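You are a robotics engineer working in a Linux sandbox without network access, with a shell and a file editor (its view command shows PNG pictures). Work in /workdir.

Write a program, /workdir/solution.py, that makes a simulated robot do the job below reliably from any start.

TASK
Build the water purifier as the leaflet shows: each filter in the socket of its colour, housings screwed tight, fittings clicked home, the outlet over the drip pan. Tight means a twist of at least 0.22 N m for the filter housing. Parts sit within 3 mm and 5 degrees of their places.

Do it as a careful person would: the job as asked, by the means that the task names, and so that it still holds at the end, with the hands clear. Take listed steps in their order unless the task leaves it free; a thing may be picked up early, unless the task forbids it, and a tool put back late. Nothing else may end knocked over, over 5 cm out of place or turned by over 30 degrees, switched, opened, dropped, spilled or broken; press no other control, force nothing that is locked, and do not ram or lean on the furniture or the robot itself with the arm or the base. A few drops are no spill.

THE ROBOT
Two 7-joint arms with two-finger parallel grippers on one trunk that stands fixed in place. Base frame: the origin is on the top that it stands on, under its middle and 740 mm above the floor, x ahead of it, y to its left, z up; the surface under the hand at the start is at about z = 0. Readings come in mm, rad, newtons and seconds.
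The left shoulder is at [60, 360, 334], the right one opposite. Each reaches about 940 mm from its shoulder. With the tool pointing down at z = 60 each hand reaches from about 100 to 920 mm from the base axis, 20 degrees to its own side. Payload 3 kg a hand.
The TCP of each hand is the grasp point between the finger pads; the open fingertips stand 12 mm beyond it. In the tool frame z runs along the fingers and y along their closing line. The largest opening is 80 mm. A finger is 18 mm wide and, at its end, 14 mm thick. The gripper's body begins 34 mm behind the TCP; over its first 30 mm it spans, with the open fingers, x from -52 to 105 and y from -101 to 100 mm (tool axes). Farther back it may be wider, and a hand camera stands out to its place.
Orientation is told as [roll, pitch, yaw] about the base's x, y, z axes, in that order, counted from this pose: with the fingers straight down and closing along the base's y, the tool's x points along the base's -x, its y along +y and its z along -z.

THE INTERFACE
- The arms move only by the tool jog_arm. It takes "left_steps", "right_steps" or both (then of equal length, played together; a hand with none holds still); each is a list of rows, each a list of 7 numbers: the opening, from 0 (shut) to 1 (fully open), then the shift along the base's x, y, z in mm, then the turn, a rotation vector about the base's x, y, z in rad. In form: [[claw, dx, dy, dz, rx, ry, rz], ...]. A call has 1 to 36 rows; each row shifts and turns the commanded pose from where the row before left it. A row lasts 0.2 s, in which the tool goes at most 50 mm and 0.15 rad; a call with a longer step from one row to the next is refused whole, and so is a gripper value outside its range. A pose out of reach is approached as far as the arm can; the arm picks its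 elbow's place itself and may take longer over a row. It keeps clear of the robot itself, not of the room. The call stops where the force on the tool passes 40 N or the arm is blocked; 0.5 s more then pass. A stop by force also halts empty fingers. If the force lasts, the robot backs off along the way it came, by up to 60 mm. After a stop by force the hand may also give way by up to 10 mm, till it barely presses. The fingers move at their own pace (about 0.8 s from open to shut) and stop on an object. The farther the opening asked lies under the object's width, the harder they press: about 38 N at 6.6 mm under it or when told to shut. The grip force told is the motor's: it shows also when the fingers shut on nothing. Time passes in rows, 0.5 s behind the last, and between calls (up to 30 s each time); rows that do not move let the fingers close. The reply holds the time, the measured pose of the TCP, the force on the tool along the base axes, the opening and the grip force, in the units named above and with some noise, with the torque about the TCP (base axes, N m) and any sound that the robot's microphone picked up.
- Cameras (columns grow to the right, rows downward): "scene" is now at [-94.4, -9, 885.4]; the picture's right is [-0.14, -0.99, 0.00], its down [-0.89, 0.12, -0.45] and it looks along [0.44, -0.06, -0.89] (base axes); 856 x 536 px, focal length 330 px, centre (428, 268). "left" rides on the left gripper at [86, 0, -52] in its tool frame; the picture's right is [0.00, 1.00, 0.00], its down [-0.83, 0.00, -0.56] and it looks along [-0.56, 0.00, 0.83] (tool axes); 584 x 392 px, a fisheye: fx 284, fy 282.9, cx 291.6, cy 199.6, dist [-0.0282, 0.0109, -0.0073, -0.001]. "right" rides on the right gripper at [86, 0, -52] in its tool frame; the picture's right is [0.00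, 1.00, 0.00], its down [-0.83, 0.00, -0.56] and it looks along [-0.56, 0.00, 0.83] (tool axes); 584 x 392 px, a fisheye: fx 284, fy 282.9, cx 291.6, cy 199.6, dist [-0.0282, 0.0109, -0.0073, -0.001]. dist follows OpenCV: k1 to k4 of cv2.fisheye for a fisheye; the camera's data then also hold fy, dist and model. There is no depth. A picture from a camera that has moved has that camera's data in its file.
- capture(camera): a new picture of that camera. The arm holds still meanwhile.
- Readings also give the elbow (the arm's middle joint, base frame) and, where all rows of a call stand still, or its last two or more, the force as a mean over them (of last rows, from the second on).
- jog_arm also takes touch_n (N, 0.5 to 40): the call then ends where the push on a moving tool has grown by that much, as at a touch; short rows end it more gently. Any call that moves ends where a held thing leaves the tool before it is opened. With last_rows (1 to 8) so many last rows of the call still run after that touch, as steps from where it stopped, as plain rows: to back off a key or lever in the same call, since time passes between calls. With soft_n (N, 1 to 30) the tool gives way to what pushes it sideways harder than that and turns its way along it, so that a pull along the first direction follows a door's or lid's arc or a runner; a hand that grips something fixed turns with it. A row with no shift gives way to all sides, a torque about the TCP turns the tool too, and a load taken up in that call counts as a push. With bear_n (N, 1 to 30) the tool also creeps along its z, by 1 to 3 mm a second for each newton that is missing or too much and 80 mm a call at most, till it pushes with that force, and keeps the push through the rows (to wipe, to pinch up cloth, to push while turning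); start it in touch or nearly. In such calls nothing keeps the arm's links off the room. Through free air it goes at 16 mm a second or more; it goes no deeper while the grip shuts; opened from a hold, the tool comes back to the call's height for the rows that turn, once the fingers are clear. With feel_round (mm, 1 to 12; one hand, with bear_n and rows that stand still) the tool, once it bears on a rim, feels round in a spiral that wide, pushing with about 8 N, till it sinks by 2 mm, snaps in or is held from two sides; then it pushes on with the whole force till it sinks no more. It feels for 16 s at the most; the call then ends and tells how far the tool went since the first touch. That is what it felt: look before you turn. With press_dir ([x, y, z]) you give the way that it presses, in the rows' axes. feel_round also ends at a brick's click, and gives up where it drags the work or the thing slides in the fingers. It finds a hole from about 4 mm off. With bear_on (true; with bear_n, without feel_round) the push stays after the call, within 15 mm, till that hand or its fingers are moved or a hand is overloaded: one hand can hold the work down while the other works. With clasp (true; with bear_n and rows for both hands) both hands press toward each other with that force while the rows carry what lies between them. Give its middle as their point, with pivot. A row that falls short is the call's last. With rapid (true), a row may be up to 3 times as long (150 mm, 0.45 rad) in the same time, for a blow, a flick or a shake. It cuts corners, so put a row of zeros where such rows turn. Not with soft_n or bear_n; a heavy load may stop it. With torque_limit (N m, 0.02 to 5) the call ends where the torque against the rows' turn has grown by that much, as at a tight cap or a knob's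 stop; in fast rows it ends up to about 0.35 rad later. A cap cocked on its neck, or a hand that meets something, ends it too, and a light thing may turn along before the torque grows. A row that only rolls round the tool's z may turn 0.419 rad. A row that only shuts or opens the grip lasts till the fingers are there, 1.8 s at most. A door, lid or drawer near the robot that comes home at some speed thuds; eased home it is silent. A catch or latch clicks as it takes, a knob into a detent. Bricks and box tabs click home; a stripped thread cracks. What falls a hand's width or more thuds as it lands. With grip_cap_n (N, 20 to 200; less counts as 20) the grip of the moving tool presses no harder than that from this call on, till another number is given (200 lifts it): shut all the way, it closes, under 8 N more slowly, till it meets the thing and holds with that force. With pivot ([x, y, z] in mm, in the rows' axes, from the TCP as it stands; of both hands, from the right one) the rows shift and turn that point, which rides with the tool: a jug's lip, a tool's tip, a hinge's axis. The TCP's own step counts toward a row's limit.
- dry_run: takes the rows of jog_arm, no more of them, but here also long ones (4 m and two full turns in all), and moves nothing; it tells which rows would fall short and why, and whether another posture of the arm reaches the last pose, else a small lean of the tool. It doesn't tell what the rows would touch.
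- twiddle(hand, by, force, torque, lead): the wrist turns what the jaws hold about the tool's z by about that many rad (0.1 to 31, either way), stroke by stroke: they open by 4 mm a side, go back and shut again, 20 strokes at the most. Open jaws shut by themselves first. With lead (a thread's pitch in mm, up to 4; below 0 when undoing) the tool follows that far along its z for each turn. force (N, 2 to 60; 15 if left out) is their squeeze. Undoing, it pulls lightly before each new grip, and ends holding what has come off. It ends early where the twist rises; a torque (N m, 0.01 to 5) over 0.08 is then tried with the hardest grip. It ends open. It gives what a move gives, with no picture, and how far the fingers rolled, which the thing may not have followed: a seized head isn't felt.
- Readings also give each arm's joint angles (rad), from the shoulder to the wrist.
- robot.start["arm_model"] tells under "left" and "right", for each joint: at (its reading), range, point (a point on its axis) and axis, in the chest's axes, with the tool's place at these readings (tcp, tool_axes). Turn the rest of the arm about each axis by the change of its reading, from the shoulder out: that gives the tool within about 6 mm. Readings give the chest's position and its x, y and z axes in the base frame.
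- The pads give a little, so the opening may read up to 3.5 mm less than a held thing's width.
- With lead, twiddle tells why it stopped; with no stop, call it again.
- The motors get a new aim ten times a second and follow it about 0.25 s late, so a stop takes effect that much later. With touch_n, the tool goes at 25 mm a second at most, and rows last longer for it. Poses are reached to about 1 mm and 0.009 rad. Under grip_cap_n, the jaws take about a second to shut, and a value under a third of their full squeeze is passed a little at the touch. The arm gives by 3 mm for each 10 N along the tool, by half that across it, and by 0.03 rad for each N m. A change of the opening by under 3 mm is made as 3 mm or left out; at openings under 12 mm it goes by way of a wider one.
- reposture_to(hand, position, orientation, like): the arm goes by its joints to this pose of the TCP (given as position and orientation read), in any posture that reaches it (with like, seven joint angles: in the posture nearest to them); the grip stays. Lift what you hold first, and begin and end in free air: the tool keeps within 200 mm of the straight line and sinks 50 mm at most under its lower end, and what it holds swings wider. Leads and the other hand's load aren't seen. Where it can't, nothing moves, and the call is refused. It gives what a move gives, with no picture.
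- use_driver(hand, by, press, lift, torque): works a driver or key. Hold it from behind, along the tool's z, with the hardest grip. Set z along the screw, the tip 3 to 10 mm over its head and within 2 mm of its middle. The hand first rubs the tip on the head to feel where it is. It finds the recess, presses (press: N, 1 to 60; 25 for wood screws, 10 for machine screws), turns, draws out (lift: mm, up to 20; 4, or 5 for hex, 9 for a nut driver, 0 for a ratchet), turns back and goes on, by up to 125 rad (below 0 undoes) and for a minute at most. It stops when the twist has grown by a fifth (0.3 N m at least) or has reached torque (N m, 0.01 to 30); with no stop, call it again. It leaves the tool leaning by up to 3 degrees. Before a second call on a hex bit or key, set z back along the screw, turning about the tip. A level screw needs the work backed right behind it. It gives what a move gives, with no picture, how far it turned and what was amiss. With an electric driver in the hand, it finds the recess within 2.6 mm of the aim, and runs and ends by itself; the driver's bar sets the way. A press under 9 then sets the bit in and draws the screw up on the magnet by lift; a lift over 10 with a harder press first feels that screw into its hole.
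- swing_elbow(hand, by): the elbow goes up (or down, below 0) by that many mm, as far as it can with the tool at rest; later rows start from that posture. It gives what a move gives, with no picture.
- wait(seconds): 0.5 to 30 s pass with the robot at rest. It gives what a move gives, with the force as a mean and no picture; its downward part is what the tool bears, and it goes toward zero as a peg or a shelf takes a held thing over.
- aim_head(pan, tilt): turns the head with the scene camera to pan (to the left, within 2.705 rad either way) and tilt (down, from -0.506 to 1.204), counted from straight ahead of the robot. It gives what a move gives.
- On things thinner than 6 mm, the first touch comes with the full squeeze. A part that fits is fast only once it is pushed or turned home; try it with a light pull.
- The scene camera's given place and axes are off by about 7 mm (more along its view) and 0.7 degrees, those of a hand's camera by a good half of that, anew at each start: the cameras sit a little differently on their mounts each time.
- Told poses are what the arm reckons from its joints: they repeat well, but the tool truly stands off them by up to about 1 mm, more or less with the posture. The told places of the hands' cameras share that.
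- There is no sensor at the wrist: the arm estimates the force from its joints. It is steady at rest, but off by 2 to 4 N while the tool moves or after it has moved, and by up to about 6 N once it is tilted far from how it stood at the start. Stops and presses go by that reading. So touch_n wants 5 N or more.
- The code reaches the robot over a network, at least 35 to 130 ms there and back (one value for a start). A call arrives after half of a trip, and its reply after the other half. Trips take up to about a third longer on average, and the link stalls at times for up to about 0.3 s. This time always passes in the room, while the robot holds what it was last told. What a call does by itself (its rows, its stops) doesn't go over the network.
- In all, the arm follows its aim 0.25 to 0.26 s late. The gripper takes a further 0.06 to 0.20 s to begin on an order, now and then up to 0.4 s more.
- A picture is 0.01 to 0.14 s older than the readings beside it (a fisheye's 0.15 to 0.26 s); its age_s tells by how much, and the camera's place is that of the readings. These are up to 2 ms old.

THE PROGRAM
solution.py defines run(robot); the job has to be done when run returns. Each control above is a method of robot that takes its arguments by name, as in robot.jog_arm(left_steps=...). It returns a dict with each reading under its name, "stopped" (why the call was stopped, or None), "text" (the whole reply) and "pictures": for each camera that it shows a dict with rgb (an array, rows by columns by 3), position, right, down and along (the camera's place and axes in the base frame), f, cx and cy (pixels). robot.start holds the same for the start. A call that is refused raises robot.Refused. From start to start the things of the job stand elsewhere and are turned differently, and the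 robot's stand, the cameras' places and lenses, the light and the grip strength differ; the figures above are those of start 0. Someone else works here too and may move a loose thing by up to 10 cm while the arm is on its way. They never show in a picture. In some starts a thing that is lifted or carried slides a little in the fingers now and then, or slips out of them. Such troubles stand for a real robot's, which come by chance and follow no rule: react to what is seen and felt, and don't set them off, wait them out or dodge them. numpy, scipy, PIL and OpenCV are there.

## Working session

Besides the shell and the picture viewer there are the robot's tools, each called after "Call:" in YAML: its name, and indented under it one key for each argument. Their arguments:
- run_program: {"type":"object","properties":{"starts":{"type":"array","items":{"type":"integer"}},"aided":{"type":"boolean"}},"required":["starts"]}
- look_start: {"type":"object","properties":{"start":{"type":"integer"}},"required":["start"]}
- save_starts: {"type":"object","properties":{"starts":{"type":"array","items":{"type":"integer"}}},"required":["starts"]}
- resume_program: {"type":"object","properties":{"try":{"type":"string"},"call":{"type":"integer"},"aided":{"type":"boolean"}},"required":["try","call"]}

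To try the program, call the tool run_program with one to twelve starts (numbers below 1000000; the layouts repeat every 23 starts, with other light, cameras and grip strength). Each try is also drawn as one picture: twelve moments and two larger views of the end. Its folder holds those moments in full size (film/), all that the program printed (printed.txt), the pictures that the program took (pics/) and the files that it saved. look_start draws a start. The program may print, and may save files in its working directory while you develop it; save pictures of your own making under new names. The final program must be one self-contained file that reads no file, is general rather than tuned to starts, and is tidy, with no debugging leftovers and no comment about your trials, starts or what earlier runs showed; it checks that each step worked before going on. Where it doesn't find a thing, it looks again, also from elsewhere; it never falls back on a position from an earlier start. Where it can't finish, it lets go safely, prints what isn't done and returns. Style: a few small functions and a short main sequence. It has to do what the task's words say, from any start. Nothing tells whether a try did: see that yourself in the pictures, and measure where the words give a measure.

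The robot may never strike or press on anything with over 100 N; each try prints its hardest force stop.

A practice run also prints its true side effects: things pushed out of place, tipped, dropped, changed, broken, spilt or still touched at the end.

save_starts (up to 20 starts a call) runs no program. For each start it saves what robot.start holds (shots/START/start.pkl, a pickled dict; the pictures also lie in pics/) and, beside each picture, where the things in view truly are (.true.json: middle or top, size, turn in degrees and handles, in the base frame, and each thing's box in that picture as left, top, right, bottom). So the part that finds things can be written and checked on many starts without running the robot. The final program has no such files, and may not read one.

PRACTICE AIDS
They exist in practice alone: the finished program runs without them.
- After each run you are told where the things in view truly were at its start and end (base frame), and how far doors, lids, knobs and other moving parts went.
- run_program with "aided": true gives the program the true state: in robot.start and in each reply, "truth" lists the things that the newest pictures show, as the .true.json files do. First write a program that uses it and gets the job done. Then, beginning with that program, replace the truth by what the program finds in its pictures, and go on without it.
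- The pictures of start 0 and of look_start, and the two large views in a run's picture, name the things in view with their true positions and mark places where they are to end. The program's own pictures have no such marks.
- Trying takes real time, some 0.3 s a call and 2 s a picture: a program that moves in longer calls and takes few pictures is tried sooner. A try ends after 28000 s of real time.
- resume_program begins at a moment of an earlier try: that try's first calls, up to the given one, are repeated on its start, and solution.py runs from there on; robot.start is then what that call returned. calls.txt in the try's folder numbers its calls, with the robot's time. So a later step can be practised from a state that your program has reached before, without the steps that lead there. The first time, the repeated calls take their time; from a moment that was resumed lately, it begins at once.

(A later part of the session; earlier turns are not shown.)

```bash
cd /workdir && cat src/30_kit.py src/35_view.py src/40_plan.py
```

```text
# ---------------------------------------------------------------- the kit

WOOD, WHITE, DARK, BLUE, GREEN, BEIGE, CLEAR, STEEL = range(8)
TOP = 40
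RIM = 62
SOCKETS = {'sediment': (-135, BEIGE), 'carbon': (-45, DARK), 'membrane': (45, BLUE), 'mineral': (135, GREEN)}
SEATS = [shift(x, 52, TOP) for x, _ in SOCKETS.values()]
JUMPER_SEATS = [shift(x, -8, TOP) for x in (-90, 0, 90)]
GAUGE_SEAT, KNOB_SEAT, OUTLET_SEAT, PAN_SEAT = (shift(x, y, TOP) for x, y in
                                                ((-140, -58), (-60, -58), (45, -58), (125, -61)))
HALF_TURN = turn(2, [0, np.pi])
ALL_ROUND = turn(2, np.arange(24) * np.pi / 12)
QUARTER = np.pi / 2


def base_shape():
    pegs = [seat @ shift(x) for seat in JUMPER_SEATS for x in (-20, 20)] + [GAUGE_SEAT, KNOB_SEAT, OUTLET_SEAT]
    tray = [((36.3, -31.1, 0), (39.1, 31.1, 5)), ((14, 28.3, 0), (36.3, 31.1, 5)), ((-36.3, 28.3, 0), (-14, 31.1, 5))]
    return ([box(WHITE, (-189.4, -99.4, 2), (189.4, 99.4, TOP - 2), step=8)]
            + [lathe(colour, [(23.1, 0), (23.1, RIM - TOP)], seat, 18.5) for seat, (_, colour) in zip(SEATS, SOCKETS.values())]
            + [lathe(STEEL, [(4.5, 0), (4.5, 8.5)], peg) for peg in pegs]
            + [box(WHITE, low, high, PAN_SEAT @ T, 4) for low, high in tray for T in HALF_TURN])


def tip_depth(tilt):
    """How far the fingers' lowest corner lies under the TCP of a tilted hand."""
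    return 12 * np.cos(tilt) + 9 * abs(np.sin(tilt))


def grasp(spin, tilt, height, back=0., aside=0.):
    """A tool pose in a part's frame; with a positive tilt the hand leans so that its camera rises."""
    return turn(2, spin) @ shift(back * np.sign(tilt), aside, height) @ turn(1, tilt) @ DOWN


def low_grasps(spin, tips, tilts, asides=(0,)):
    """Grasps from above whose fingertips stay at the given height."""
    return [grasp(spin, t, tips + tip_depth(t), aside=aside) for t in np.radians(tilts) for aside in asides]


def side_grasps(height, axis_height, tilts, spins=(QUARTER, -QUARTER)):
    """Grasps of a part that may lie on its side, drawn back so that the fingertips then clear the table."""
    return [grasp(spin, t, height, max(0, 2 + tip_depth(QUARTER - abs(t)) - axis_height))
            for t in np.radians(tilts) for spin in spins]


class Kind:
    """A sort of part: its shape, its width in the jaws, its turns that look alike, its grasps and its ways to lie."""

    def __init__(self, name, shape, width, alike, grasps, rests=(np.eye(4),), play=14):
        self.name, self.shape, self.width, self.alike, self.rests = name, shape, width, alike, rests
        self.opening = min(80, width + play)
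        hand = hand_balls(self.opening)
        self.grasps = np.array([G for G in grasps if (distance(shape, inv(G), hand[:, :3]) > hand[:, 3] + 1).all()])
        points = np.vstack([solid.edges[:, :3] for solid in shape])
        self.middle = (points.min(0) + points.max(0)) / 2
        points = points[np.unique(np.round(points / 14), axis=0, return_index=True)[1]]
        self.balls = np.c_[points, np.full(len(points), 3.)]


def outlet_shape():
    bends = [(0, 25), (0, 115), (3.5, 123.5), (12, 127), (72, 127), (77.7, 124.7), (80, 119), (80, 110)]
    return ([lathe(WHITE, [(19, 0), (20, 1), (20, 12), (19, 13)]), lathe(WHITE, [(10, 13), (10, 22), (7, 25)])]
            + [rod(STEEL, (x, 0, z), (u, 0, w), 3.8) for (x, z), (u, w) in zip(bends, bends[1:])])


BASE = base_shape()
LEAFLET = [box(WHITE, (-210, 0, 4), (210, 3, 301), turn(0, -.52), 8), box(WHITE, (-205, 15, 0), (205, 150, 21), step=40)]
GASKET = Kind('gasket', [lathe(DARK, [(27.5, 0), (28.5, 1), (28.5, 7), (27.5, 8)], bore=24)], 4.8, ALL_ROUND,
              low_grasps(0, 3.5, (0, -15, 15, 30), (-25.8, 25.8)), play=15)
FILTERS = [Kind(name + ' filter', [lathe(WHITE, [(18, 0), (18, 15)]), lathe(colour, [(17, 15), (17, 94.3), (15.3, 96)])],
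                34, ALL_ROUND, [grasp(0, t, 82) for t in np.radians((0, -20, 20, -40, 40, 60))])
           for name, (_, colour) in SOCKETS.items()]
HOUSING = Kind('housing', [lathe(CLEAR, [(26.6, 0), (26.6, 80)]), lathe(WHITE, [(28.7, 80), (28.7, 98.5), (26.2, 101)])],
               57, ALL_ROUND, [grasp(0, t, 90) for t in np.radians((0, -20, 20, -30, -40, -50, -60, -90, 45, 60, 90))],
               [shift(z=26.6) @ turn(0, QUARTER - .025), np.eye(4)])
JUMPER = Kind('jumper', [lathe(WHITE, [(9.5, 0), (9.5, 11.2), (8.5, 11.5), (8.5, 26.3), (5.3, 30)], shift(x), step=1.7)
                         for x in (-20, 20)] + [rod(BLUE, (-11, 0, 20.4), (11, 0, 20.4), 5)], 57, HALF_TURN,
              [grasp(QUARTER, t, 23) for t in np.radians((0, -12, 12, -24))]
              + side_grasps(21.5, 9.5, (-40, -45, -55, -70, -90, 55, 60, 75, 90), [QUARTER]),
              [shift(z=9.5) @ turn(0, QUARTER + .03), np.eye(4)])
KNOB = Kind('knob', [lathe(BLUE, [(16, 0), (16, 17.5), (13.5, 20)])], 32, ALL_ROUND, low_grasps(0, 5, (0, -20, 20, 35)))
GAUGE = Kind('gauge', [lathe(WHITE, [(11, 0), (11, 14)]), lathe(WHITE, [(20, 14), (20, 26)])], 40, ALL_ROUND,
             low_grasps(0, 10, (0, -20, 20, 35)))
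PAN = Kind('drip pan', [box(WHITE, (-35.5, -27.5, 0), (35.5, 27.5, 2.8))]
           + [box(WHITE, low, (35.5, 27.5, 18), T) for low in ((-35.5, 24.7, 0), (32.7, -27.5, 0)) for T in HALF_TURN],
           71, HALF_TURN, low_grasps(QUARTER, 7, (0, -15, 15, 30)))
GRID = Kind('drip grid', [box(BLUE, (-31, 20, 0), (31, 23, 20), T) for T in HALF_TURN]
            + [box(BLUE, (x - 1.7, -20, 16), (x + 1.7, 20, 20)) for x in np.linspace(-29.3, 29.3, 8)],
            62, HALF_TURN, low_grasps(QUARTER, 13, (0, -15, 15, 30)))
OUTLET = Kind('outlet', outlet_shape(), 7.6, HALF_TURN[:1],
              [G for z in (55, 95) for G in side_grasps(z, 19.8 - .139 * z, (-42, -55, -70, -90, 55, 70, 90))]
              + [grasp(spin, t, 124) for spin in (0, np.pi) for t in np.radians((0, -20, 20))],
              [shift(z=19.8) @ turn(0, 1.71), shift(z=19.8) @ turn(0, -1.71), np.eye(4)], play=20)
KIT = [GASKET] * 4 + FILTERS + [HOUSING] * 4 + [JUMPER] * 3 + [KNOB, GAUGE, PAN, GRID, OUTLET]
PLAINEST_FIRST = FILTERS + [GRID, KNOB, HOUSING, JUMPER, OUTLET, GAUGE, PAN, GASKET]


# ---------------------------------------------------------------- pictures

EYE = frame((86, 0, -52), rot(1, -.5991) @ rot(2, QUARTER))
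WOOD_RGB = np.array([90, 61, 39.])


def sample(image, uv, how=cv2.INTER_LINEAR):
    return cv2.remap(image, uv.astype(np.float32), None, how)


def ramp(value, low, high):
    return np.clip((value - low) / (high - low), 0, 1)


def likeness(rgb):
    """How much pixels look like each of the kit's colours, from 0 to 1."""
    r, light, b = np.moveaxis(np.log(np.maximum(rgb, 0) + 6), -1, 0)
    red, blue = r - light - .04, b - light + .07
    plain = ramp(np.hypot(red, blue), .24, .08)
    pale = plain * ramp(light, 3.95, 4.3)
    beige = ramp(-blue - red, .02, .07) * ramp(np.abs(red - .03), .16, .08) * ramp(light, 4, 4.4)
    return np.stack([ramp(red, .06, .17) * ramp(light, 3.3, 3.7), pale * (.6 + .4 * ramp(light, 4.6, 4.85)),
                     np.maximum(plain * ramp(light, 4.3, 4), ramp(light, 4, 3.5) * ramp(red, -.2, -.1)),
                     ramp(blue - red, .1, .5), ramp(-red - blue, .2, .6) * ramp(red, 0, -.15), beige,
                     pale * (1 - .4 * ramp(light, 4.65, 4.9)), ramp(np.hypot(red, blue), .3, .12)], -1)


class Camera:
    """What is learnt about a camera: how it sits on its mount and how it renders colour."""

    def __init__(self):
        self.mount, self.woods = np.eye(4), []

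    def move(self, T):
        self.mount = self.mount @ T

    def gain(self, rgb):
        r, g, b = np.moveaxis(rgb, -1, 0)
        wood = rgb[(r > 1.25 * g) & (g > 1.15 * b) & (r > 35)]
        if len(self.woods) < 5 and len(wood) > 8000:
            self.woods.append(np.median(wood, 0))
        return WOOD_RGB / np.mean(self.woods or [WOOD_RGB], 0)


class View:
    """A picture with its lens, its place and the pixels that the robot itself hides."""

    def __init__(self, picture, camera, robot_balls):
        self.lens, self.camera = picture, camera
        rgb = picture['rgb'].astype(np.float32)
        self.rgb = (rgb * camera.gain(rgb)).astype(np.float32)
        axes = np.array([picture[k] for k in ('right', 'down', 'along')]).T
        self.told = frame(picture['position'], Rotation.from_matrix(axes).as_matrix())
        self.open = np.zeros(rgb.shape[:2], np.uint8)
        self.open[3:-3, 3:-3] = 1
        if 'dist' in picture:
            self.open &= cv2.circle(0 * self.open, (round(picture['cx']), round(picture['cy'])), 280, 1, -1)
        rim = np.c_[np.cos(np.arange(16) * np.pi / 8), np.sin(np.arange(16) * np.pi / 8)]
        for ball in carry(inv(self.pose), robot_balls):
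            centre, radius = ball[:3], 1.15 * ball[3] + 2
            if norm(centre) > max(45, radius) and centre[2] > -radius:
                across = np.linalg.svd(centre[None])[2][1:]
                outline = self.pixels(centre * np.sqrt(1 - (radius / norm(centre)) ** 2) + radius * rim @ across)
                cv2.fillPoly(self.open, [outline.clip(-5000, 5000).astype(np.int32)], 0)

    @property
    def pose(self):
        return self.told @ self.camera.mount

    def move(self, T):
        self.told = self.told @ T

    def pixels(self, p):
        """Where points in the camera's frame show."""
        lens = self.lens
        r = np.hypot(p[..., 0], p[..., 1]) + 1e-9
        t = np.arctan2(r, p[..., 2])
        bent = t * np.polyval([*lens['dist'][::-1], 1], np.minimum(t * t, 2)) if 'dist' in lens else np.tan(t.clip(0, 1.5))
        return p[..., :2] * (bent / r)[..., None] * (lens['f'], lens.get('fy', lens['f'])) + (lens['cx'], lens['cy'])

    def project(self, points):
        return self.pixels(apply(inv(self.pose), points))

    def cover(self, things, rim=5):
        """The pixels that the things take up, and a rim round them."""
        mask = np.zeros_like(self.open)
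        for thing in things:
            for solid in thing.shape:
                outline = self.project(apply(thing.pose, solid.edges[:, :3])).astype(np.int32)
                cv2.fillConvexPoly(mask, cv2.convexHull(outline), 1)
        return cv2.dilate(mask, np.ones((rim, rim), np.uint8))


def viewpoints(target, distance, slants):
    """Tool poses from which a hand's camera has the target in the clear part of its picture."""
    eye = shift(z=distance) @ turn(1, -.15) @ frame(R=[[0, 1, 0], [1, 0, 0], [0, 0, -1]])
    return (frame(target) @ ALL_ROUND[:, None] @ turn(1, slants) @ eye @ inv(EYE)).reshape(-1, 4, 4)


# ---------------------------------------------------------------- planning

HOVER = 90
SWEEP = np.array([650, 650, 450, 550, 280, 280, 130])


class Thing:
    """A shape at a pose; doubt is the gap, in mm, that an arm keeps from it at the least."""

    def __init__(self, shape, pose, doubt, kind=None):
        self.shape, self.pose, self.doubt, self.kind = shape, pose, doubt, kind
        self.seat = None

    @property
    def middle(self):
        return self.pose[:3, 3] + (self.pose[:3, :3] @ self.kind.middle if self.kind else 0)


class Clutter:
    """Things and balls to keep clear of."""

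    def __init__(self, things, balls=(), reach=4):
        blocks = [(thing.pose @ solid.at, solid.half, solid.profile is not None, 0, thing.doubt)
                  for thing in things for solid in thing.shape]
        blocks += [(frame(ball[:3]), np.zeros(3), False, ball[3], 15) for ball in balls]
        poses, self.half, self.turned, self.radius, self.doubt = map(np.array, zip(*blocks))
        self.inverse, self.centre = inv(poses)[:, :3], poses[:, :3, 3]
        self.reach = norm(self.half, axis=1) + self.radius + reach * self.doubt

    def room(self, balls):
        """The gap round each ball, counted in doubts, up to four."""
        flat = balls.reshape(-1, 4)
        i, j = np.nonzero(cdist(flat[:, :3], self.centre) - flat[:, 3:] < self.reach)
        p = np.einsum('nij,nj->ni', self.inverse[j], np.c_[flat[i, :3], np.ones(len(i))])
        turned = self.turned[j]
        p[turned, 0], p[turned, 1] = np.hypot(p[turned, 0], p[turned, 1]), 0
        d = np.abs(p) - self.half[j]
        gap = norm(np.maximum(d, 0), axis=1) + np.minimum(d.max(1), 0) - self.radius[j] - flat[i, 3]
        room = np.full(len(flat), 4.)
        np.minimum.at(room, i, gap / self.doubt[j])
        return room.reshape(balls.shape[:-1])


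def arm_room(side, clutter, q, in_hand):
    """The least room that postures leave to the clutter and to the arm itself."""
    balls = arm_balls(side, q, in_hand)
    coarse = balls[6][..., ::2, :] if len(in_hand) > 1 else balls[6]
    shoulder = ball_gap(np.concatenate(balls[4:6] + [coarse], -2), np.concatenate(balls[:2], -2))
    forearm = ball_gap(coarse, np.concatenate(balls[2:4] + [balls[4][..., :3, :]], -2))
    return np.minimum(clutter.room(np.concatenate(balls[1:], -2)).min(-1), np.minimum(shoulder, forearm) / 6)


def rate(side, clutter, tools, hand, hover=HOVER):
    """For each tool pose, the cost and the posture of the best way to come down on it; inf where there is none."""
    costs, best = np.full(len(tools), np.inf), np.zeros((len(tools), 7))
    room = clutter.room(carry(tools, hand))
    k = np.flatnonzero(room.min(1) > 1)
    for lift in (.2, .5, 1):
        room[k] = np.minimum(room[k], clutter.room(carry(shift(z=lift * hover) @ tools[k], hand)))
        k = k[room[k].min(1) > 1]
    q, index = postures(side, tools[k])
    index = k[index]
    order = np.lexsort((strain(q), index))
    rank = np.arange(len(order)) - np.searchsorted(index[order], index[order])
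    order = order[np.isin(rank, (0, 2, 5, 9, 14, 20, 28))]
    if len(order):
        q, index = q[order], index[order]
        above, reached = follow(side, q, shift(z=hover) @ tools[index])
        links = np.minimum(arm_room(side, clutter, q, hand[::9] - (0, 0, 0, 8)), arm_room(side, clutter, above, hand))
        cost = (np.maximum(strain(q), strain(above)) + 2 * ((above - q) ** 2).sum(1) + .3 * (4 - links) ** 2
                + .5 * (4 - np.sort(room[index], 1)[:, :12].mean(1)) ** 2)
        cost[~reached | (links < 1)] = np.inf
        order = np.argsort(-cost)
        costs[index[order]], best[index[order]] = cost[order], q[order]
    return costs, best


def route(side, clutter, start, goal, in_hand):
    """Postures that lead from start to goal with room to spare, found by growing a tree from either end."""
    random = np.random.default_rng()
    for spare in (18, 8, 0):
        balls = in_hand + (0, 0, 0, spare)
        ends = arm_room(side, clutter, np.array([start, goal]), balls)

        def clear(a, b):
            q = np.linspace(a, b, int(norm((b - a) * SWEEP) / 14) + 2)
            away = norm((q[:, None] - [start, goal]) * SWEEP, axis=-1)
            wanted = np.minimum(2, (ends - .1 + np.maximum(0, away - 25) / 20).min(1))
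            return all((arm_room(side, clutter, q[k::4], balls) > wanted[k::4]).all() for k in range(min(4, len(q))))

        if clear(start, goal):
            return [goal]
        trees = [[start]], [[goal]]
        for attempt in range(250):
            near = start + random.random() * (goal - start) + random.normal(0, .25 + attempt / 200, 7)
            via = np.clip(near + random.random() * .4 * (PARKED - near), LIMITS[0] + .1, LIMITS[1] - .1)
            if arm_room(side, clutter, via, balls) < 2:
                continue
            joined = []
            for tree in trees:
                branch = min(tree, key=lambda path: norm((path[-1] - via) * SWEEP))
                if clear(branch[-1], via):
                    tree.append(branch + [via])
                    joined.append(tree[-1])
            if len(joined) == 2:
                path, short = joined[0] + joined[1][-2::-1], [start]
                while len(path) > 1:
                    path = path[next((k for k in range(len(path) - 1, 1, -1) if clear(path[0], path[k])), 1):]
                    short.append(path[0])
                return short[1:]
    raise Trouble(f'no free way for the {side} arm')
```

```bash
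cd /workdir && cat src/50_robot.py src/60_fit.py src/70_survey.py
```

```text
# ---------------------------------------------------------------- the robot

class Arm:
    def __init__(self, cell, side):
        self.cell, self.side = cell, side
        self.opening = min(80., float(self.read('finger_gap')))
        self.load = self.held = None

    def read(self, name):
        return np.array(self.cell.reading[f'{self.side}_{name}'], float)

    @property
    def joints(self):
        return self.read('joint angles')

    @property
    def tool(self):
        return frame(self.read('position'), Rotation.from_euler('xyz', self.read('orientation')).as_matrix()) @ DOWN

    def in_hand(self):
        hand = hand_balls(self.read('finger_gap'))
        return np.vstack([hand, carry(self.held, self.load.kind.balls)]) if self.load else hand

    def clutter(self, *but, now=False):
        """All but these things, and the other arm where it is now or else where it parks."""
        other = next(arm for arm in self.cell.arms if arm is not self)
        balls = np.vstack(arm_balls(other.side, other.joints if now else PARKED, np.array([(0, 0, -65, 115.)])))
        return Clutter([thing for thing in self.cell.bounds + self.cell.things() if thing not in but], balls)

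    def play(self, rows, **options):
        """Plays rows of shift and turn; tells why they were stopped, if they were."""
        rows = [[self.opening / 80, *map(float, row)] for row in rows]
        return self.cell.call('jog_arm', **{self.side + '_steps': rows}, **options)['stopped']

    def jog(self, goal, step=20., **options):
        """Goes straight to a tool pose close by."""
        way = np.r_[(goal - self.tool)[:3, 3], rotvec(goal @ inv(self.tool))]
        count = min(36, int(max(norm(way[:3]) / step, norm(way[3:]) / .1)) + 1)
        return self.play([way / count] * count, **options)

    def grip(self, opening, **options):
        self.opening = float(opening)
        self.play([np.zeros(6)], **options)
        return float(self.read('finger_gap'))

    def swing(self, q, depth=0):
        """Goes straight by the joints to a posture, in pieces that the robot accepts."""
        start = self.joints
        path = link_frames(self.side, np.linspace(start, q, 9))[1]
        sag = min(path[0, 2, 3], path[-1, 2, 3]) - path[:, 2, 3].min()
        bulge = norm(path[:, :3, 3] - np.linspace(path[0, :3, 3], path[-1, :3, 3], 9), axis=1).max()
        if sag < 25 and bulge < 100:
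            try:
                stopped = self.cell.call('reposture_to', hand=self.side, position=path[-1, :3, 3].tolist(), like=q.tolist(),
                                         orientation=Rotation.from_matrix((path[-1] @ DOWN)[:3, :3]).as_euler('xyz').tolist())['stopped']
            except self.cell.robot.Refused as why:
                log('refused', depth, why, start, q)
            else:
                if stopped or np.abs(self.joints - q).max() > .25:
                    raise Trouble(f'the {self.side} arm did not get there: {stopped} {self.joints - q}')
                return
        if depth < 4:
            self.swing((start + q) / 2, depth + 1)
            self.swing(q, depth + 1)
        elif self.jog(path[-1], touch_n=15):
            raise Trouble(f'the {self.side} arm is hindered')

    def travel(self, q):
        if np.abs(q - self.joints).max() > .01:
            for via in route(self.side, self.clutter(now=True), self.joints, q, self.in_hand()):
                self.swing(via)

    def reach(self, goal):
        """Goes through free air to a tool pose close by, keeping its posture."""
        q, reached = follow(self.side, self.joints, goal)
        if not reached:
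            raise Trouble(f'out of the {self.side} arm\'s reach')
        self.swing(q)


class Cell:
    """The robot and what is known of the things round it."""

    def __init__(self, robot):
        self.robot, self.reading = robot, robot.start
        self.arms = [Arm(self, side) for side in MIRROR]
        self.cameras = {name: Camera() for name in (*MIRROR, 'scene')}
        self.bounds = [Thing([box(WOOD, (-1500, -1500, -50), (1500, 1500, 0), step=5000)], np.eye(4), 1.5),
                       Thing([box(DARK, (-190, -110, 800), (-50, 110, 1000), step=5000)], np.eye(4), 10)]
        self.fixtures, self.parts, self.base = robot_fixtures(), [], None

    def call(self, name, **arguments):
        self.reading = getattr(self.robot, name)(**arguments)
        return self.reading

    def look(self, name):
        self.call('wait', seconds=.5)
        balls = np.vstack([np.vstack(arm_balls(arm.side, arm.joints, hand_balls(arm.read('finger_gap'))))
                           for arm in self.arms])
        reply = self.robot.capture(camera=name)
        dump(self, name, reply, balls)
        return View(reply['pictures'][name], self.cameras[name], balls)

    def make_way(self, arm):
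        for other in self.arms:
            if other is not arm:
                other.travel(PARKED)

    def things(self):
        loads = [arm.load for arm in self.arms]
        return [thing for thing in self.fixtures + [self.base] + self.parts if thing and thing.pose is not None and thing not in loads]


def robot_fixtures():
    """The arms' feet and the post that bears the head."""
    foot = [lathe(WHITE, [(74, 0), (74, 60)]), lathe(WHITE, [(64, 60), (64, 150)]),
            box(WHITE, (-155, -95, 0), (-20, 95, 100), step=50)]
    post = [lathe(DARK, [(52, 0), (52, 45)]), box(DARK, (-40, -30, 0), (85, 30, 95), step=50),
            *(rod(DARK, (-.1 * z, 0, z), (-.1 * z - 15, 0, z + 150), 30) for z in range(0, 900, 150))]
    return [Thing(post, np.eye(4), 6), *(Thing(foot, shift(60, y), 5) for y in (-360, 360))]


# ---------------------------------------------------------------- fitting shapes to pictures

FLAT = (20, 20, 1, .004, .004, .3)


class Sight:
    """The edges of a thing that a picture should show, with nothing before them."""

    def __init__(self, view, thing, others=()):
        self.view, self.thing = view, thing
        edges = np.vstack([np.c_[solid.edges, np.full(len(solid.edges), solid.colour)] for solid in thing.shape])
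        T = inv(view.pose) @ thing.pose
        ray = unit(inv(T)[:3, 3] - edges[:, :3])
        first, second = ((edges[:, k:k + 3] * ray).sum(1) > 0 for k in (6, 9))
        keep = np.flatnonzero((first != second) | (first & second & (edges[:, 12] > 0)))
        whole = len(keep)
        keep = keep[sample(view.open, view.pixels(apply(T, edges[None, keep, :3])), cv2.INTER_NEAREST)[0] > 0]
        self.framed = len(keep) / whole
        keep = keep[::len(keep) // 900 + 1]
        path = edges[keep, None, :3] + ray[keep, None] * np.geomspace(.8, 110, 28)[:, None]
        clear = distance(thing.shape, np.eye(4), path).min(1, initial=1) > -.25
        if len(others) and len(keep):
            path = apply(thing.pose, edges[keep, None, :3] + ray[keep, None] * np.geomspace(3, 330, 30)[:, None])
            before = norm(path - view.pose[:3, 3], axis=-1)
            room = Clutter(others, reach=0).room(np.concatenate([path, 0 * path[..., :1]], -1))
            clear &= ((room > 0) | (before > np.minimum.accumulate(before, 1))).all(1)
        self.edges, self.outline = edges[keep[clear]], (first != second)[keep[clear]]
        self.inside = view.cover([thing], 1)
        self.support = self.seen = self.agreement = 0.

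    def measure(self, width):
        """For each edge sample: how far off, in pixels, the picture has it, how surely, and how a shift moves it."""
        T, pixels = inv(self.view.pose) @ self.thing.pose, self.view.pixels
        p = apply(T, self.edges[:, :3])
        uv = pixels(p)
        slope = np.stack([pixels(p + .1 * axis) - uv for axis in np.eye(3)], -1) * 10
        along, outward = (np.einsum('nij,nj->ni', slope, v @ T[:3, :3].T)
                          for v in (self.edges[:, 3:6], self.edges[:, 6:9] + self.edges[:, 9:12]))
        across = unit(along)[:, ::-1] * (1, -1)
        across *= np.where((across * outward).sum(1) < 0, -1, 1)[:, None]
        steps = np.arange(-2 * np.ceil(2.5 * width) - 7, 2 * np.ceil(2.5 * width) + 8) / 2
        lines = uv[:, None] + steps[:, None] * across[:, None]
        rgb = sum(sample(self.view.rgb, lines + k * unit(along)[:, None], cv2.INTER_CUBIC) for k in (-1, 0, 1)) / 3
        own = np.take_along_axis(likeness(rgb), self.edges[:, 13, None, None].astype(int), -1)[..., 0]
        inner, outer, steps = own[:, :-8], own[:, 8:], steps[4:-4]
        contrast = norm(rgb[:, 5:-3] - rgb[:, 3:-5], axis=-1)
        gate = np.where(self.outline[:, None], .05 + .3 * inner + ramp(inner - outer, 0, .5), .05 + .3 * np.maximum(inner, outer))
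        peaks = np.zeros_like(contrast)
        peaks[:, 1:-1] = (contrast[:, 1:-1] >= contrast[:, :-2]) & (contrast[:, 1:-1] > contrast[:, 2:])
        strength = peaks * gate * contrast / (contrast + 12)
        i, k = np.arange(len(p)), (strength * np.exp(-.5 * (steps / width) ** 2)).argmax(1).clip(1, len(steps) - 2)
        a, b, c = (contrast[i, k + j] for j in (-1, 0, 1))
        offsets = steps[k] + np.clip(.25 * (c - a) / np.maximum(2 * b - a - c, 1e-3), -.25, .25)
        length = np.minimum(1, norm(along, axis=1))
        middle = len(steps) // 2
        rim = length * self.outline * (sample(self.inside, (uv + 3 * across)[None], cv2.INTER_NEAREST)[0] == 0)
        self.seen = rim.sum()
        self.support = rim @ ramp((inner - outer)[:, middle], 0, .5) / (self.seen + 1e-9)
        self.agreement = (length * (np.abs(offsets) < 1) * ramp(b, 2, 8)).sum() / length.sum()
        return offsets, strength[i, k] * length, p, np.einsum('ni,nij->nj', across, slope)


def fit(sights, unknowns, widths):
    """Moves the unknowns till the edges lie on those in the pictures, searching ever more narrowly.

    An unknown is a thing, a camera or a view, with its six spreads and the frame they count in (for a thing)."""
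    sights = [sight for sight in sights if len(sight.edges) > 8]
    prior = np.concatenate([spreads for _, spreads, _ in unknowns]) ** -2.
    total = np.zeros(len(prior))
    for width in widths if sights else ():
        rows = []
        for sight in sights:
            offsets, weights, p, pull = sight.measure(width)
            J = np.zeros((len(p), len(unknowns), 6))
            for k, (unknown, _, F) in enumerate(unknowns):
                if unknown is sight.thing:
                    T = inv(F) @ sight.view.pose
                    J[:, k] = np.c_[pull @ T[:3, :3].T, np.cross(apply(T, p), pull @ T[:3, :3].T)]
                elif unknown in (sight.view, sight.view.camera):
                    J[:, k] = -np.c_[pull, np.cross(p, pull)]
            rows.append(np.c_[offsets, weights, J.reshape(len(p), -1)])
        rows, step = np.vstack(rows), np.zeros(len(prior))
        offsets, J = rows[:, 0], rows[:, 2:]
        for scale in (2, 1.2, .8, .6, .5, .5):
            weighted = J.T * rows[:, 1] / (1 + ((offsets - J @ step) / (scale * width)) ** 2) ** 2 / width ** 2
            step = np.linalg.solve(weighted @ J + np.diag(prior), weighted @ offsets - prior * total)
        total += step
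        for (unknown, _, F), move in zip(unknowns, step.reshape(-1, 6)):
            if F is None:
                unknown.move(nudge(move))
            else:
                unknown.pose = F @ nudge(move) @ inv(F) @ unknown.pose


def settle(thing, views, others, spreads=FLAT, widths=(5, 4, 3, 2, 1.5, 1, 1)):
    """Fits a thing's pose to the pictures; tells what share of its outline they bear out."""
    others = [other for other in others if other is not thing]
    for stage in (widths[:-3], widths[-3:]):
        sights = [Sight(view, thing, others) for view in views]
        fit(sights, [(thing, spreads, frame(thing.middle))], stage)
    return sum(sight.support * sight.seen for sight in sights) / (sum(sight.seen for sight in sights) + 5)


# ---------------------------------------------------------------- finding things

class Chart:
    """What colours the pictures agree on, in layers over a part of the table."""

    def __init__(self, views, known, low, high, heights=(4, 11, 20, 31, 47, 68, 90), cell=4.):
        self.heights, self.cell = np.array(heights, float), cell
        grid = np.meshgrid(self.heights, *(np.arange(a - 25 * cell, b + 25 * cell, cell) for a, b in zip(low, high)), indexing='ij')
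        self.points = np.stack(grid[1:] + grid[:1], -1).astype(np.float32)
        points = self.points.reshape(-1, self.points.shape[2], 3)
        votes, total = np.zeros(points.shape[:2] + (8,), np.float32), np.zeros(points.shape[:2], np.float32)
        free = np.zeros_like(total)
        for view in views:
            p = apply(inv(view.pose).astype(np.float32), points)
            uv, colours = view.pixels(p), likeness(cv2.GaussianBlur(view.rgb, (0, 0), .6))
            usable = sample(view.open & ~view.cover(known), uv, cv2.INTER_NEAREST)
            seen = np.dstack([sample(np.ascontiguousarray(half), uv) for half in (colours[..., :4], colours[..., 4:])])
            weight = usable * (400 / norm(p, axis=-1).clip(300)) ** 4
            votes += seen * weight[..., None]
            total += weight
            free = np.maximum(free, usable * seen[..., WOOD])
        votes /= total[..., None] + .02
        votes[..., WOOD] = np.where(total < .02, .5, (votes[..., WOOD] + free) / 2)
        self.votes = votes.reshape(self.points.shape[:3] + (8,))
        inner = ((self.points[0, ..., :2] > low) & (self.points[0, ..., :2] < high)).all(-1)
        self.cells = np.flatnonzero(inner & (cv2.erode(self.votes[0, ..., WOOD], np.ones((round(60 / cell),) * 2)) < .6))

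    def probes(self, shape, pose, reach):
        """Points within a shape and round it, with the colours that they should have and their weights."""
        span = np.arange(-reach, reach, self.cell / 2)
        points = np.stack(np.meshgrid(span, span, np.r_[1.5, self.heights], indexing='ij'), -1)
        gaps = np.array([solid.distance(apply(inv(pose), points)) for solid in shape])
        gap, colour = gaps.min(0), np.array([solid.colour for solid in shape])[gaps.argmin(0)]
        around = (gap.min(2, keepdims=True) > self.cell) & (gap < 2.5 * self.cell) & (points[..., 2] > 2)
        groups = [(gap < .5) & (colour == c) & (points[..., 2] > 2) for c in np.unique(colour)]
        groups = [(points[g], colour[g]) for g in groups if g.any()] + [(points[around], colour[around] * WOOD)]
        picks = [np.random.default_rng(0).permutation(len(c))[:70] for _, c in groups]
        shares = np.array([len(c) for _, c in groups[:-1]]) ** .3
        weights = np.concatenate([np.full(len(k), w / len(k)) for k, w in zip(picks, [*shares / shares.sum(), 1])])
        return *(np.concatenate([group[i][k] for group, k in zip(groups, picks)]) for i in (0, 1)), weights

    def matches(self, shape, pose, reach, yaws, count):
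        """The poses on the table that fit a shape best, with their scores; pose has it resting about the origin."""
        points, colours, weights = self.probes(shape, pose, reach)
        _, rows, columns, _ = self.votes.shape
        layers = np.abs(points[:, 2:] - self.heights).argmin(1) * rows * columns
        scores = []
        for yaw in yaws:
            steps = np.round(points @ rot(2, yaw)[:2].T / self.cell).astype(int) @ (columns, 1)
            scores.append(self.votes.take(self.cells[:, None] * 8 + (layers + steps) * 8 + colours, mode='clip') @ weights - 1)
        scores, places, found = np.array(scores), self.points[0].reshape(-1, 3)[self.cells] * (1, 1, 0), []
        while len(found) < count and scores.size and scores.max() > .12:
            i, k = np.unravel_index(scores.argmax(), scores.shape)
            found.append((scores[i, k], frame(places[k], rot(2, yaws[i])) @ pose))
            scores[np.ix_(np.cos(yaws - yaws[i]) > .5, norm(places - places[k], axis=1) < 25)] = 0
        return found


def candidates(chart, kind, rest, count):
    pose = shift(*-apply(rest, kind.middle[None])[0, :2]) @ rest
    turns = len(kind.alike) if rest[2, 2] > .9 else 1
    reach = norm(apply(pose, kind.balls[:, :3])[:, :2], axis=1).max()
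    return chart.matches(kind.shape, pose, reach + 12, np.arange(0, 2 * np.pi / turns, 7 / reach if turns < 3 else 7), count)


def overlaps(thing, others):
    balls = carry(thing.pose, thing.kind.balls) * (1, 1, 1, 0)
    return any(distance(other.shape, other.pose, balls[:, :3]).min() < -2 or other.kind and norm(other.middle - thing.middle) < 24
               for other in others if norm(other.middle - thing.middle) < 350)


def nearest_views(views, point, count):
    """The views that show a point best: from close by, well within the picture and not behind the robot."""
    def flaw(view):
        spots = point + 25 * np.r_[np.eye(3)[:2], -np.eye(3)[:2], np.zeros((1, 3))]
        shown = sample(view.open, view.project(spots)[None], cv2.INTER_NEAREST).mean()
        return norm(view.pose[:3, 3] - point) / (shown + .01)
    return sorted(views, key=flaw)[:count]


def recognise(views, known, lost, low, high):
    """Gives the lost parts the poses at which the pictures show such parts, where they do."""
    chart, known = Chart(views, known, low, high), list(known)
    for kind in PLAINEST_FIRST:
        wanted, offers = [part for part in lost if part.kind is kind], []
        for rest in kind.rests if wanted else ():
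            matches = [(score, Thing(kind.shape, pose, 0, kind)) for score, pose in candidates(chart, kind, rest, 16)]
            for score, guess in [match for match in matches if not overlaps(match[1], known)][:2 * len(wanted) + 2]:
                if sum(merit > score + .9 for merit, _, _ in offers) < len(wanted):
                    support = settle(guess, nearest_views(views, guess.middle, 3), known, widths=(3, 2, 2, 1.5, 1, 1))
                    offers.append((score + support, support, guess))
        for merit, support, guess in sorted(offers, key=lambda offer: -offer[0]):
            taken = wanted and support > .5 and not overlaps(guess, known)
            OFFERS.append((guess, merit - support, support, bool(taken)))
            if taken:
                known.append(wanted.pop())
                known[-1].pose = guess.pose


# ---------------------------------------------------------------- looking round

TABLE = np.array([850, 1400])


def find_table(view):
    """The middle of the table top, where a rectangle of its size covers the most wood."""
    x, y = np.meshgrid(np.arange(-250, 1000, 5.), np.arange(-1400, 1400, 5.), indexing='ij')
    uv = view.project(np.stack([x, y, 0 * x], -1))
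    r, g, b = np.moveaxis(sample(view.rgb, uv), -1, 0)
    votes = sample(view.open, uv, cv2.INTER_NEAREST) * (((r > 1.3 * g) & (g > 1.2 * b)) - .3)
    score = cv2.boxFilter(votes, -1, TABLE[::-1] // 5, borderType=cv2.BORDER_CONSTANT)
    best = score > score.max() - .002
    return np.array([x[best].mean(), y[best].mean(), 0])


def walls(middle):
    """Bounds behind the table and at both its ends."""
    x, y = TABLE / 2
    shape = [box(WHITE, low, high, step=5000) for low, high in (
        ((x + 20, -2000, -700), (x + 300, 2000, 1500)), ((-1500, y + 20, -700), (1500, y + 300, 1500)),
        ((-1500, -y - 400, -700), (1500, -y - 150, 1500)))]
    return Thing(shape, frame(middle), 15)


def look_from(cell, tools, sides=MIRROR):
    """Takes a hand to the easiest of these poses, the other one out of its way, and takes a picture."""
    choices = []
    for arm in cell.arms:
        if arm.side in sides:
            costs, q = rate(arm.side, arm.clutter(), tools, arm.in_hand(), hover=0)
            costs += .15 * ((q - arm.joints) ** 2).sum(1)
            choices.append((costs.min(), q[costs.argmin()], arm))
    cost, q, arm = min(choices, key=lambda choice: choice[0])
    if np.isfinite(cost):
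        cell.make_way(arm)
        arm.travel(q)
        return cell.look(arm.side)


def survey(cell, middle):
    """Pictures of the whole table from above."""
    views = []
    for k, y in enumerate(np.linspace(-560, 560, 5) + middle[1]):
        for x in np.array([-190, 130])[::(-1) ** k] + middle[0]:
            views.append(look_from(cell, viewpoints((x, y, 0), 440, [0, .2, -.2]), ['left' if y > 0 else 'right']))
    return [view for view in views if view]


def find_base(cell, views):
    chart = Chart(views, cell.fixtures, cell.middle[:2] - TABLE / 2, cell.middle[:2] + TABLE / 2, (20, 38, 56), 8.)
    matches = chart.matches(BASE, np.eye(4), 215, np.arange(0, 2 * np.pi, .05), 1)
    if not matches or matches[0][0] < .45:
        raise Trouble('the purifier base is not to be seen')
    return Thing(BASE, matches[0][1], 1.5)


def calibrate(cell, views):
    """Fits the base's pose and the hand cameras' seats on their mounts to pictures of the base."""
    base = cell.base
    for widths, slack in (((7, 6, 5, 4, 3), .01), ((3, 2, 2, 1.5), .1), ((1.5, 1, 1), .1)):
        unknowns = [(base, (20, 20, .1, .0005, .0005, .1), frame(base.middle))]
        unknowns += [(cell.cameras[side], (4, 4, 6, .008, .008, .008), None) for side in MIRROR]
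        unknowns += [(view, np.repeat([slack, slack / 1000], 3), None) for view in views]
        fit([Sight(view, base, cell.fixtures) for view in views], unknowns, widths)


def circle_base(cell):
    """Pictures of the base from several sides, with either hand."""
    views = []
    for arm in sorted(cell.arms, key=lambda arm: -norm(arm.joints - PARKED)):
        for k, spins in enumerate(np.array([[8, 7, 6, 5], [2, 3, 1, 4], [22, 21, 23, 20], [16, 17, 18, 19]])):
            tools = viewpoints(cell.base.middle + (0, 0, TOP), (270, 230)[k % 2], (0, .25, .5))
            views.append(look_from(cell, tools.reshape(24, -1, 4, 4)[spins].reshape(-1, 4, 4), [arm.side]))
    return [view for view in views if view]


def find_leaflet(cell, views):
    chart = Chart(views, cell.things(), cell.middle[:2] + (0, -400), cell.middle[:2] + (380, 400), (6, 20), 10.)
    matches = chart.matches(LEAFLET, np.eye(4), 250, np.arange(-.5, .5, .03) - QUARTER, 6)
    guesses = [Thing(LEAFLET, pose, 6) for _, pose in matches]
    support = [settle(guess, nearest_views(views, guess.middle, 4), cell.things(), widths=(10, 8, 6, 4, 3, 2, 1.5))
               for guess in guesses]
    log('leaflet', np.round(support, 2))
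    if max(support, default=0) < .4:
        raise Trouble('the leaflet is not to be seen')
    return guesses[np.argmax(support)]


def look_round(cell):
    for arm in cell.arms:
        x, y, z = arm.tool[:3, 3]
        arm.jog(shift(min(0, 560 - x), 0, max(0, 450 - z)) @ arm.tool, step=40)
    unknown = Thing([box(WOOD, (-100, -1200, 0), (900, 1200, 110), step=5000),
                     box(WOOD, (560, -1200, 0), (900, 1200, 290), step=5000)], np.eye(4), 10)
    cell.bounds.append(unknown)
    for arm in cell.arms:
        arm.travel(PARKED)
    cell.call('aim_head', pan=0, tilt=1.15)
    cell.middle = find_table(cell.look('scene'))
    log('table', cell.middle)
    cell.bounds.append(walls(cell.middle))
    views = survey(cell, cell.middle)
    cell.base = find_base(cell, views)
    close = circle_base(cell)
    calibrate(cell, close + nearest_views(views, cell.base.middle, 6))
    log('base', p6(cell.base.pose), [p6(cell.cameras[side].mount) for side in MIRROR])
    views += close
    cell.fixtures.append(find_leaflet(cell, views))
    cell.parts = [Thing(kind.shape, None, 3, kind) for kind in KIT]
    recognise(views, cell.things(), cell.parts, cell.middle[:2] - TABLE / 2 + 20, cell.middle[:2] + TABLE / 2 - 20)
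    cell.bounds.remove(unknown)
```

```bash
cd /workdir && cat dev.py dv.py fake.py t7.py t10.py solution.py; ls runs; ls runs/013_start4
```

```text
import glob
for _f in sorted(glob.glob('/workdir/src/*.py')): exec(compile(open(_f).read(),_f,'exec'))
import pickle
from PIL import Image
np.set_printoptions(precision=2,suppress=True,linewidth=200)
from dev import *
import dev,os
def views(d,sel=None,cams=None):
    cams=cams or {n:Camera() for n in('left','right','scene')}; V=[]
    for f in sorted(glob.glob(d+'/p[0-9]*.pkl'))[sel or slice(None)]:
        r=pickle.load(open(f,'rb')); v=View(r['reply']['pictures'][r['name']],cams[r['name']],r['balls']); v.r=r; v.name=r['name']; v.truth=r['reply'].get('truth'); V.append(v)
    return V
def u8(a,g=1.4): return np.clip(a*g,0,255).astype(np.uint8)
def tile(ims,cols,out='/workdir/v/a.png'):
    h=max(i.shape[0] for i in ims); w=max(i.shape[1] for i in ims)
    ims=[np.pad(i,((0,h-i.shape[0]),(0,w-i.shape[1]),(0,0))) for i in ims]
    while len(ims)%cols: ims.append(ims[0]*0)
    Image.fromarray(np.vstack([np.hstack(ims[i:i+cols]) for i in range(0,len(ims),cols)])).save(out)
def truths(V):
    out=[]
    for v in V:
        for t in v.truth or []:
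            if not any(t['name']==o['name'] and norm(np.subtract(t['centre'],o['centre']))<5 for o in out): out.append(t)
    return out
def overlay(view,things,size=(400,300),others=(),pad=14,whole=False):
    S=[Sight(view,t,[o for o in others if o is not t]) for t in things]
    uv=np.vstack([view.project(apply(s.thing.pose,s.edges[:,:3])) for s in S])
    if not len(uv): return np.zeros((size[1],size[0],3),np.uint8)
    lo=np.maximum(uv.min(0)-pad,0).astype(int); hi=(uv.max(0)+pad).astype(int)
    if whole: lo=np.zeros(2,int); hi=np.array(view.open.shape[::-1])
    im=u8(view.rgb[lo[1]:hi[1],lo[0]:hi[0]]); s=min(size[0]/im.shape[1],size[1]/im.shape[0])
    im=cv2.resize(im,None,fx=s,fy=s,interpolation=cv2.INTER_CUBIC)
    for p in (uv-lo+.5)*s-.5: cv2.circle(im,(int(p[0]*16),int(p[1]*16)),9,(255,0,255),-1,cv2.LINE_AA,4)
    return im[::-1,::-1].copy()
def mid(d): return np.array([float(x) for x in [l for l in open(d+'/printed.txt') if l.startswith('table')][0].split('[')[1].split(']')[0].split()])
def p6(T): return np.r_[T[:3,3],np.degrees(rotvec(T))]
# kinematic stand-in for the robot: catches coding errors before a real try
from dev import *
class Fake:
    class Refused(Exception): pass
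    def __init__(s,n):
        s.start=pickle.load(open(f'/workdir/shots/{n}/start.pkl','rb')); s.r=dict(s.start); s.r['stopped']=None
    def set(s,h,q):
        T=link_frames(h,np.array(q))[1]; s.r=dict(s.r); s.r['time']+=1+np.abs(np.array(s.r[h+'_joint angles'])-q).max()/.6
        s.r[h+'_joint angles']=list(q); s.r[h+'_position']=list(T[:3,3]); s.r[h+'_orientation']=list(Rotation.from_matrix((T@DOWN)[:3,:3]).as_euler('xyz')); return s.r
    def reposture_to(s,hand,position,orientation,like): return s.set(hand,like)
    def jog_arm(s,**k):
        for h in MIRROR:
            for row in k.get(h+'_steps',[]):
                q=np.array(s.r[h+'_joint angles']); T=link_frames(h,q)[1]; T=frame(T[:3,3]+row[1:4],nudge([0,0,0,*row[4:]])[:3,:3]@T[:3,:3])
                s.set(h,follow(h,q,T)[0]); s.r[h+'_finger_gap']=row[0]*80
        return s.r
    def aim_head(s,**k): return s.r
    def wait(s,**k): return s.r
    def capture(s,camera): return s.start
from dv import *
import time
def prep(s,run='012'):
    d=f'runs/{run}_start{s}'; V=views(d)[1:]; m=mid(d); F=robot_fixtures()
    ch=Chart(V,F,m[:2]-TABLE/2,m[:2]+TABLE/2,(20,38,56),8.)
    base=Thing(BASE,ch.matches(BASE,np.eye(4),215,np.arange(0,2*np.pi,.05),1)[0][1],2)
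    near=sorted(V,key=lambda v:norm(v.pose[:3,3]-base.middle))[:6]; cams=list({v.camera for v in near})
    for ws in((6,5,4,3),(2,2,1.5),(1,1,1)):
        fit([Sight(v,base,F) for v in near],[(base,(20,20,.5,.001,.001,.1),frame(base.middle))]+[(c,(4,4,5,.008,.008,.008),None) for c in cams],ws)
    return V,m,F,base
if __name__=='__main__':
  ims=[];ims2=[]
  for s in (0,1,17,4,10,21):
    V,m,F,base=prep(s); pickle.dump((V,m,base.pose),open(f'tmp/prep{s}.pkl','wb'))
    S=[box(WHITE,(-210,0,0),(210,1,297),turn(0,-.52),step=8)]
    ch=Chart(V,F+[base],m[:2]+(50,-300),m[:2]+(380,300),(6,20),10.)
    M=ch.matches(LEAFLET,np.eye(4),280,np.arange(-.5,.5,.03)-QUARTER,2); print(s,m,[(round(a,2),p6(b)[[0,1,5]]) for a,b in M])
    if s in(0,17): ims2+=[u8(np.hstack([ch.votes[0][...,[0,1,1]],ch.votes[1][...,[0,1,1]]]).repeat(2,0).repeat(2,1),255)]
    L=Thing(S,M[0][1],10); near=sorted(V,key=lambda v:norm(v.pose[:3,3]-L.middle))[:5]
    sup=settle(L,near,F+[base],(20,20,5,.1,.1,.1),(10,8,6,5,4,3,2,2,1.5,1)); print('   ',L.pose[:3,3],np.degrees(Rotation.from_matrix(L.pose[:3,:3]).as_euler('xyz')),sup)
    if s in(0,17): ims+=[overlay(v,[L],(500,350),whole=True) for v in near[:3]]
  tile(ims+ims2,3)
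from t7 import *
import sys
ims=[]
for s in map(int,sys.argv[1:]):
    V,m,bp=pickle.load(open(f'tmp/prep{s}.pkl','rb')); F=robot_fixtures(); base=Thing(BASE,bp,2); T=truths(V); t0=time.time()
    ch=Chart(V,F+[base],m[:2]+(50,-300),m[:2]+(380,300),(6,20),10.)
    Ls=[Thing(LEAFLET,p,10) for _,p in ch.matches(LEAFLET,np.eye(4),250,np.arange(-.5,.5,.03)-QUARTER,4)]
    sup=[settle(L,nearest_views(V,L.middle,4),F+[base],widths=(10,8,6,4,3,2,1.5)) for L in Ls]; L=Ls[np.argmax(sup)]; print(s,'leaflet',np.round(sup,2),p6(L.pose),round(time.time()-t0,1))
    parts=[Thing(k.shape,None,4,k) for k in KIT]; OFFERS.clear()
    recognise(V,F+[base,L],parts,m[:2]-TABLE/2+20,m[:2]+TABLE/2-20); found=[p for p in parts if p.pose is not None]; print(len(found),round(time.time()-t0,1))
    out={}
    for g,sc,su,tk in OFFERS:
        t=min(T,key=lambda t:norm(t['centre']-g.middle)); e=norm(t['centre']-g.middle)
        out.setdefault(g.kind.name,[]).append(('*' if tk else '')+f'{sc:.2f}+{su:.2f}'+(f'({e:.0f})' if e<15 else ''))
    for k,v in out.items(): print('  ',k,*v)
    for p in found:
        if p.kind in(JUMPER,OUTLET,HOUSING,GAUGE,KNOB): ims.append(overlay(nearest_views(V,p.middle,1)[0],[p],(150,150),pad=6))
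tile(ims,10)
import sys; sys.path.insert(0,'/workdir')
from dev import *
def run(robot):
    cell=Cell(robot); look_round(cell); save(cell); print('end',cell.reading['time'],'lost',[p.kind.name for p in cell.parts if p.pose is None], 'weakest %.2f'%min(o[2] for o in OFFERS if o[3]))
002_start1
004_start0
005_start0
006_start0
007_start0
008_start0
009_start0
010_start0
011_start0
011_start23
011_start46
012_start0
012_start1
012_start10
012_start17
012_start21
012_start4
013_start0
013_start17
013_start4
calls.txt
film
film.png
p001.pkl
p002.pkl
p003.pkl
p004.pkl
p005.pkl
p006.pkl
p007.pkl
p008.pkl
p009.pkl
p010.pkl
p011.pkl
p012.pkl
p013.pkl
p014.pkl
p015.pkl
p016.pkl
p017.pkl
p018.pkl
p019.pkl
pics
printed.txt
solution.py
state.pkl
```

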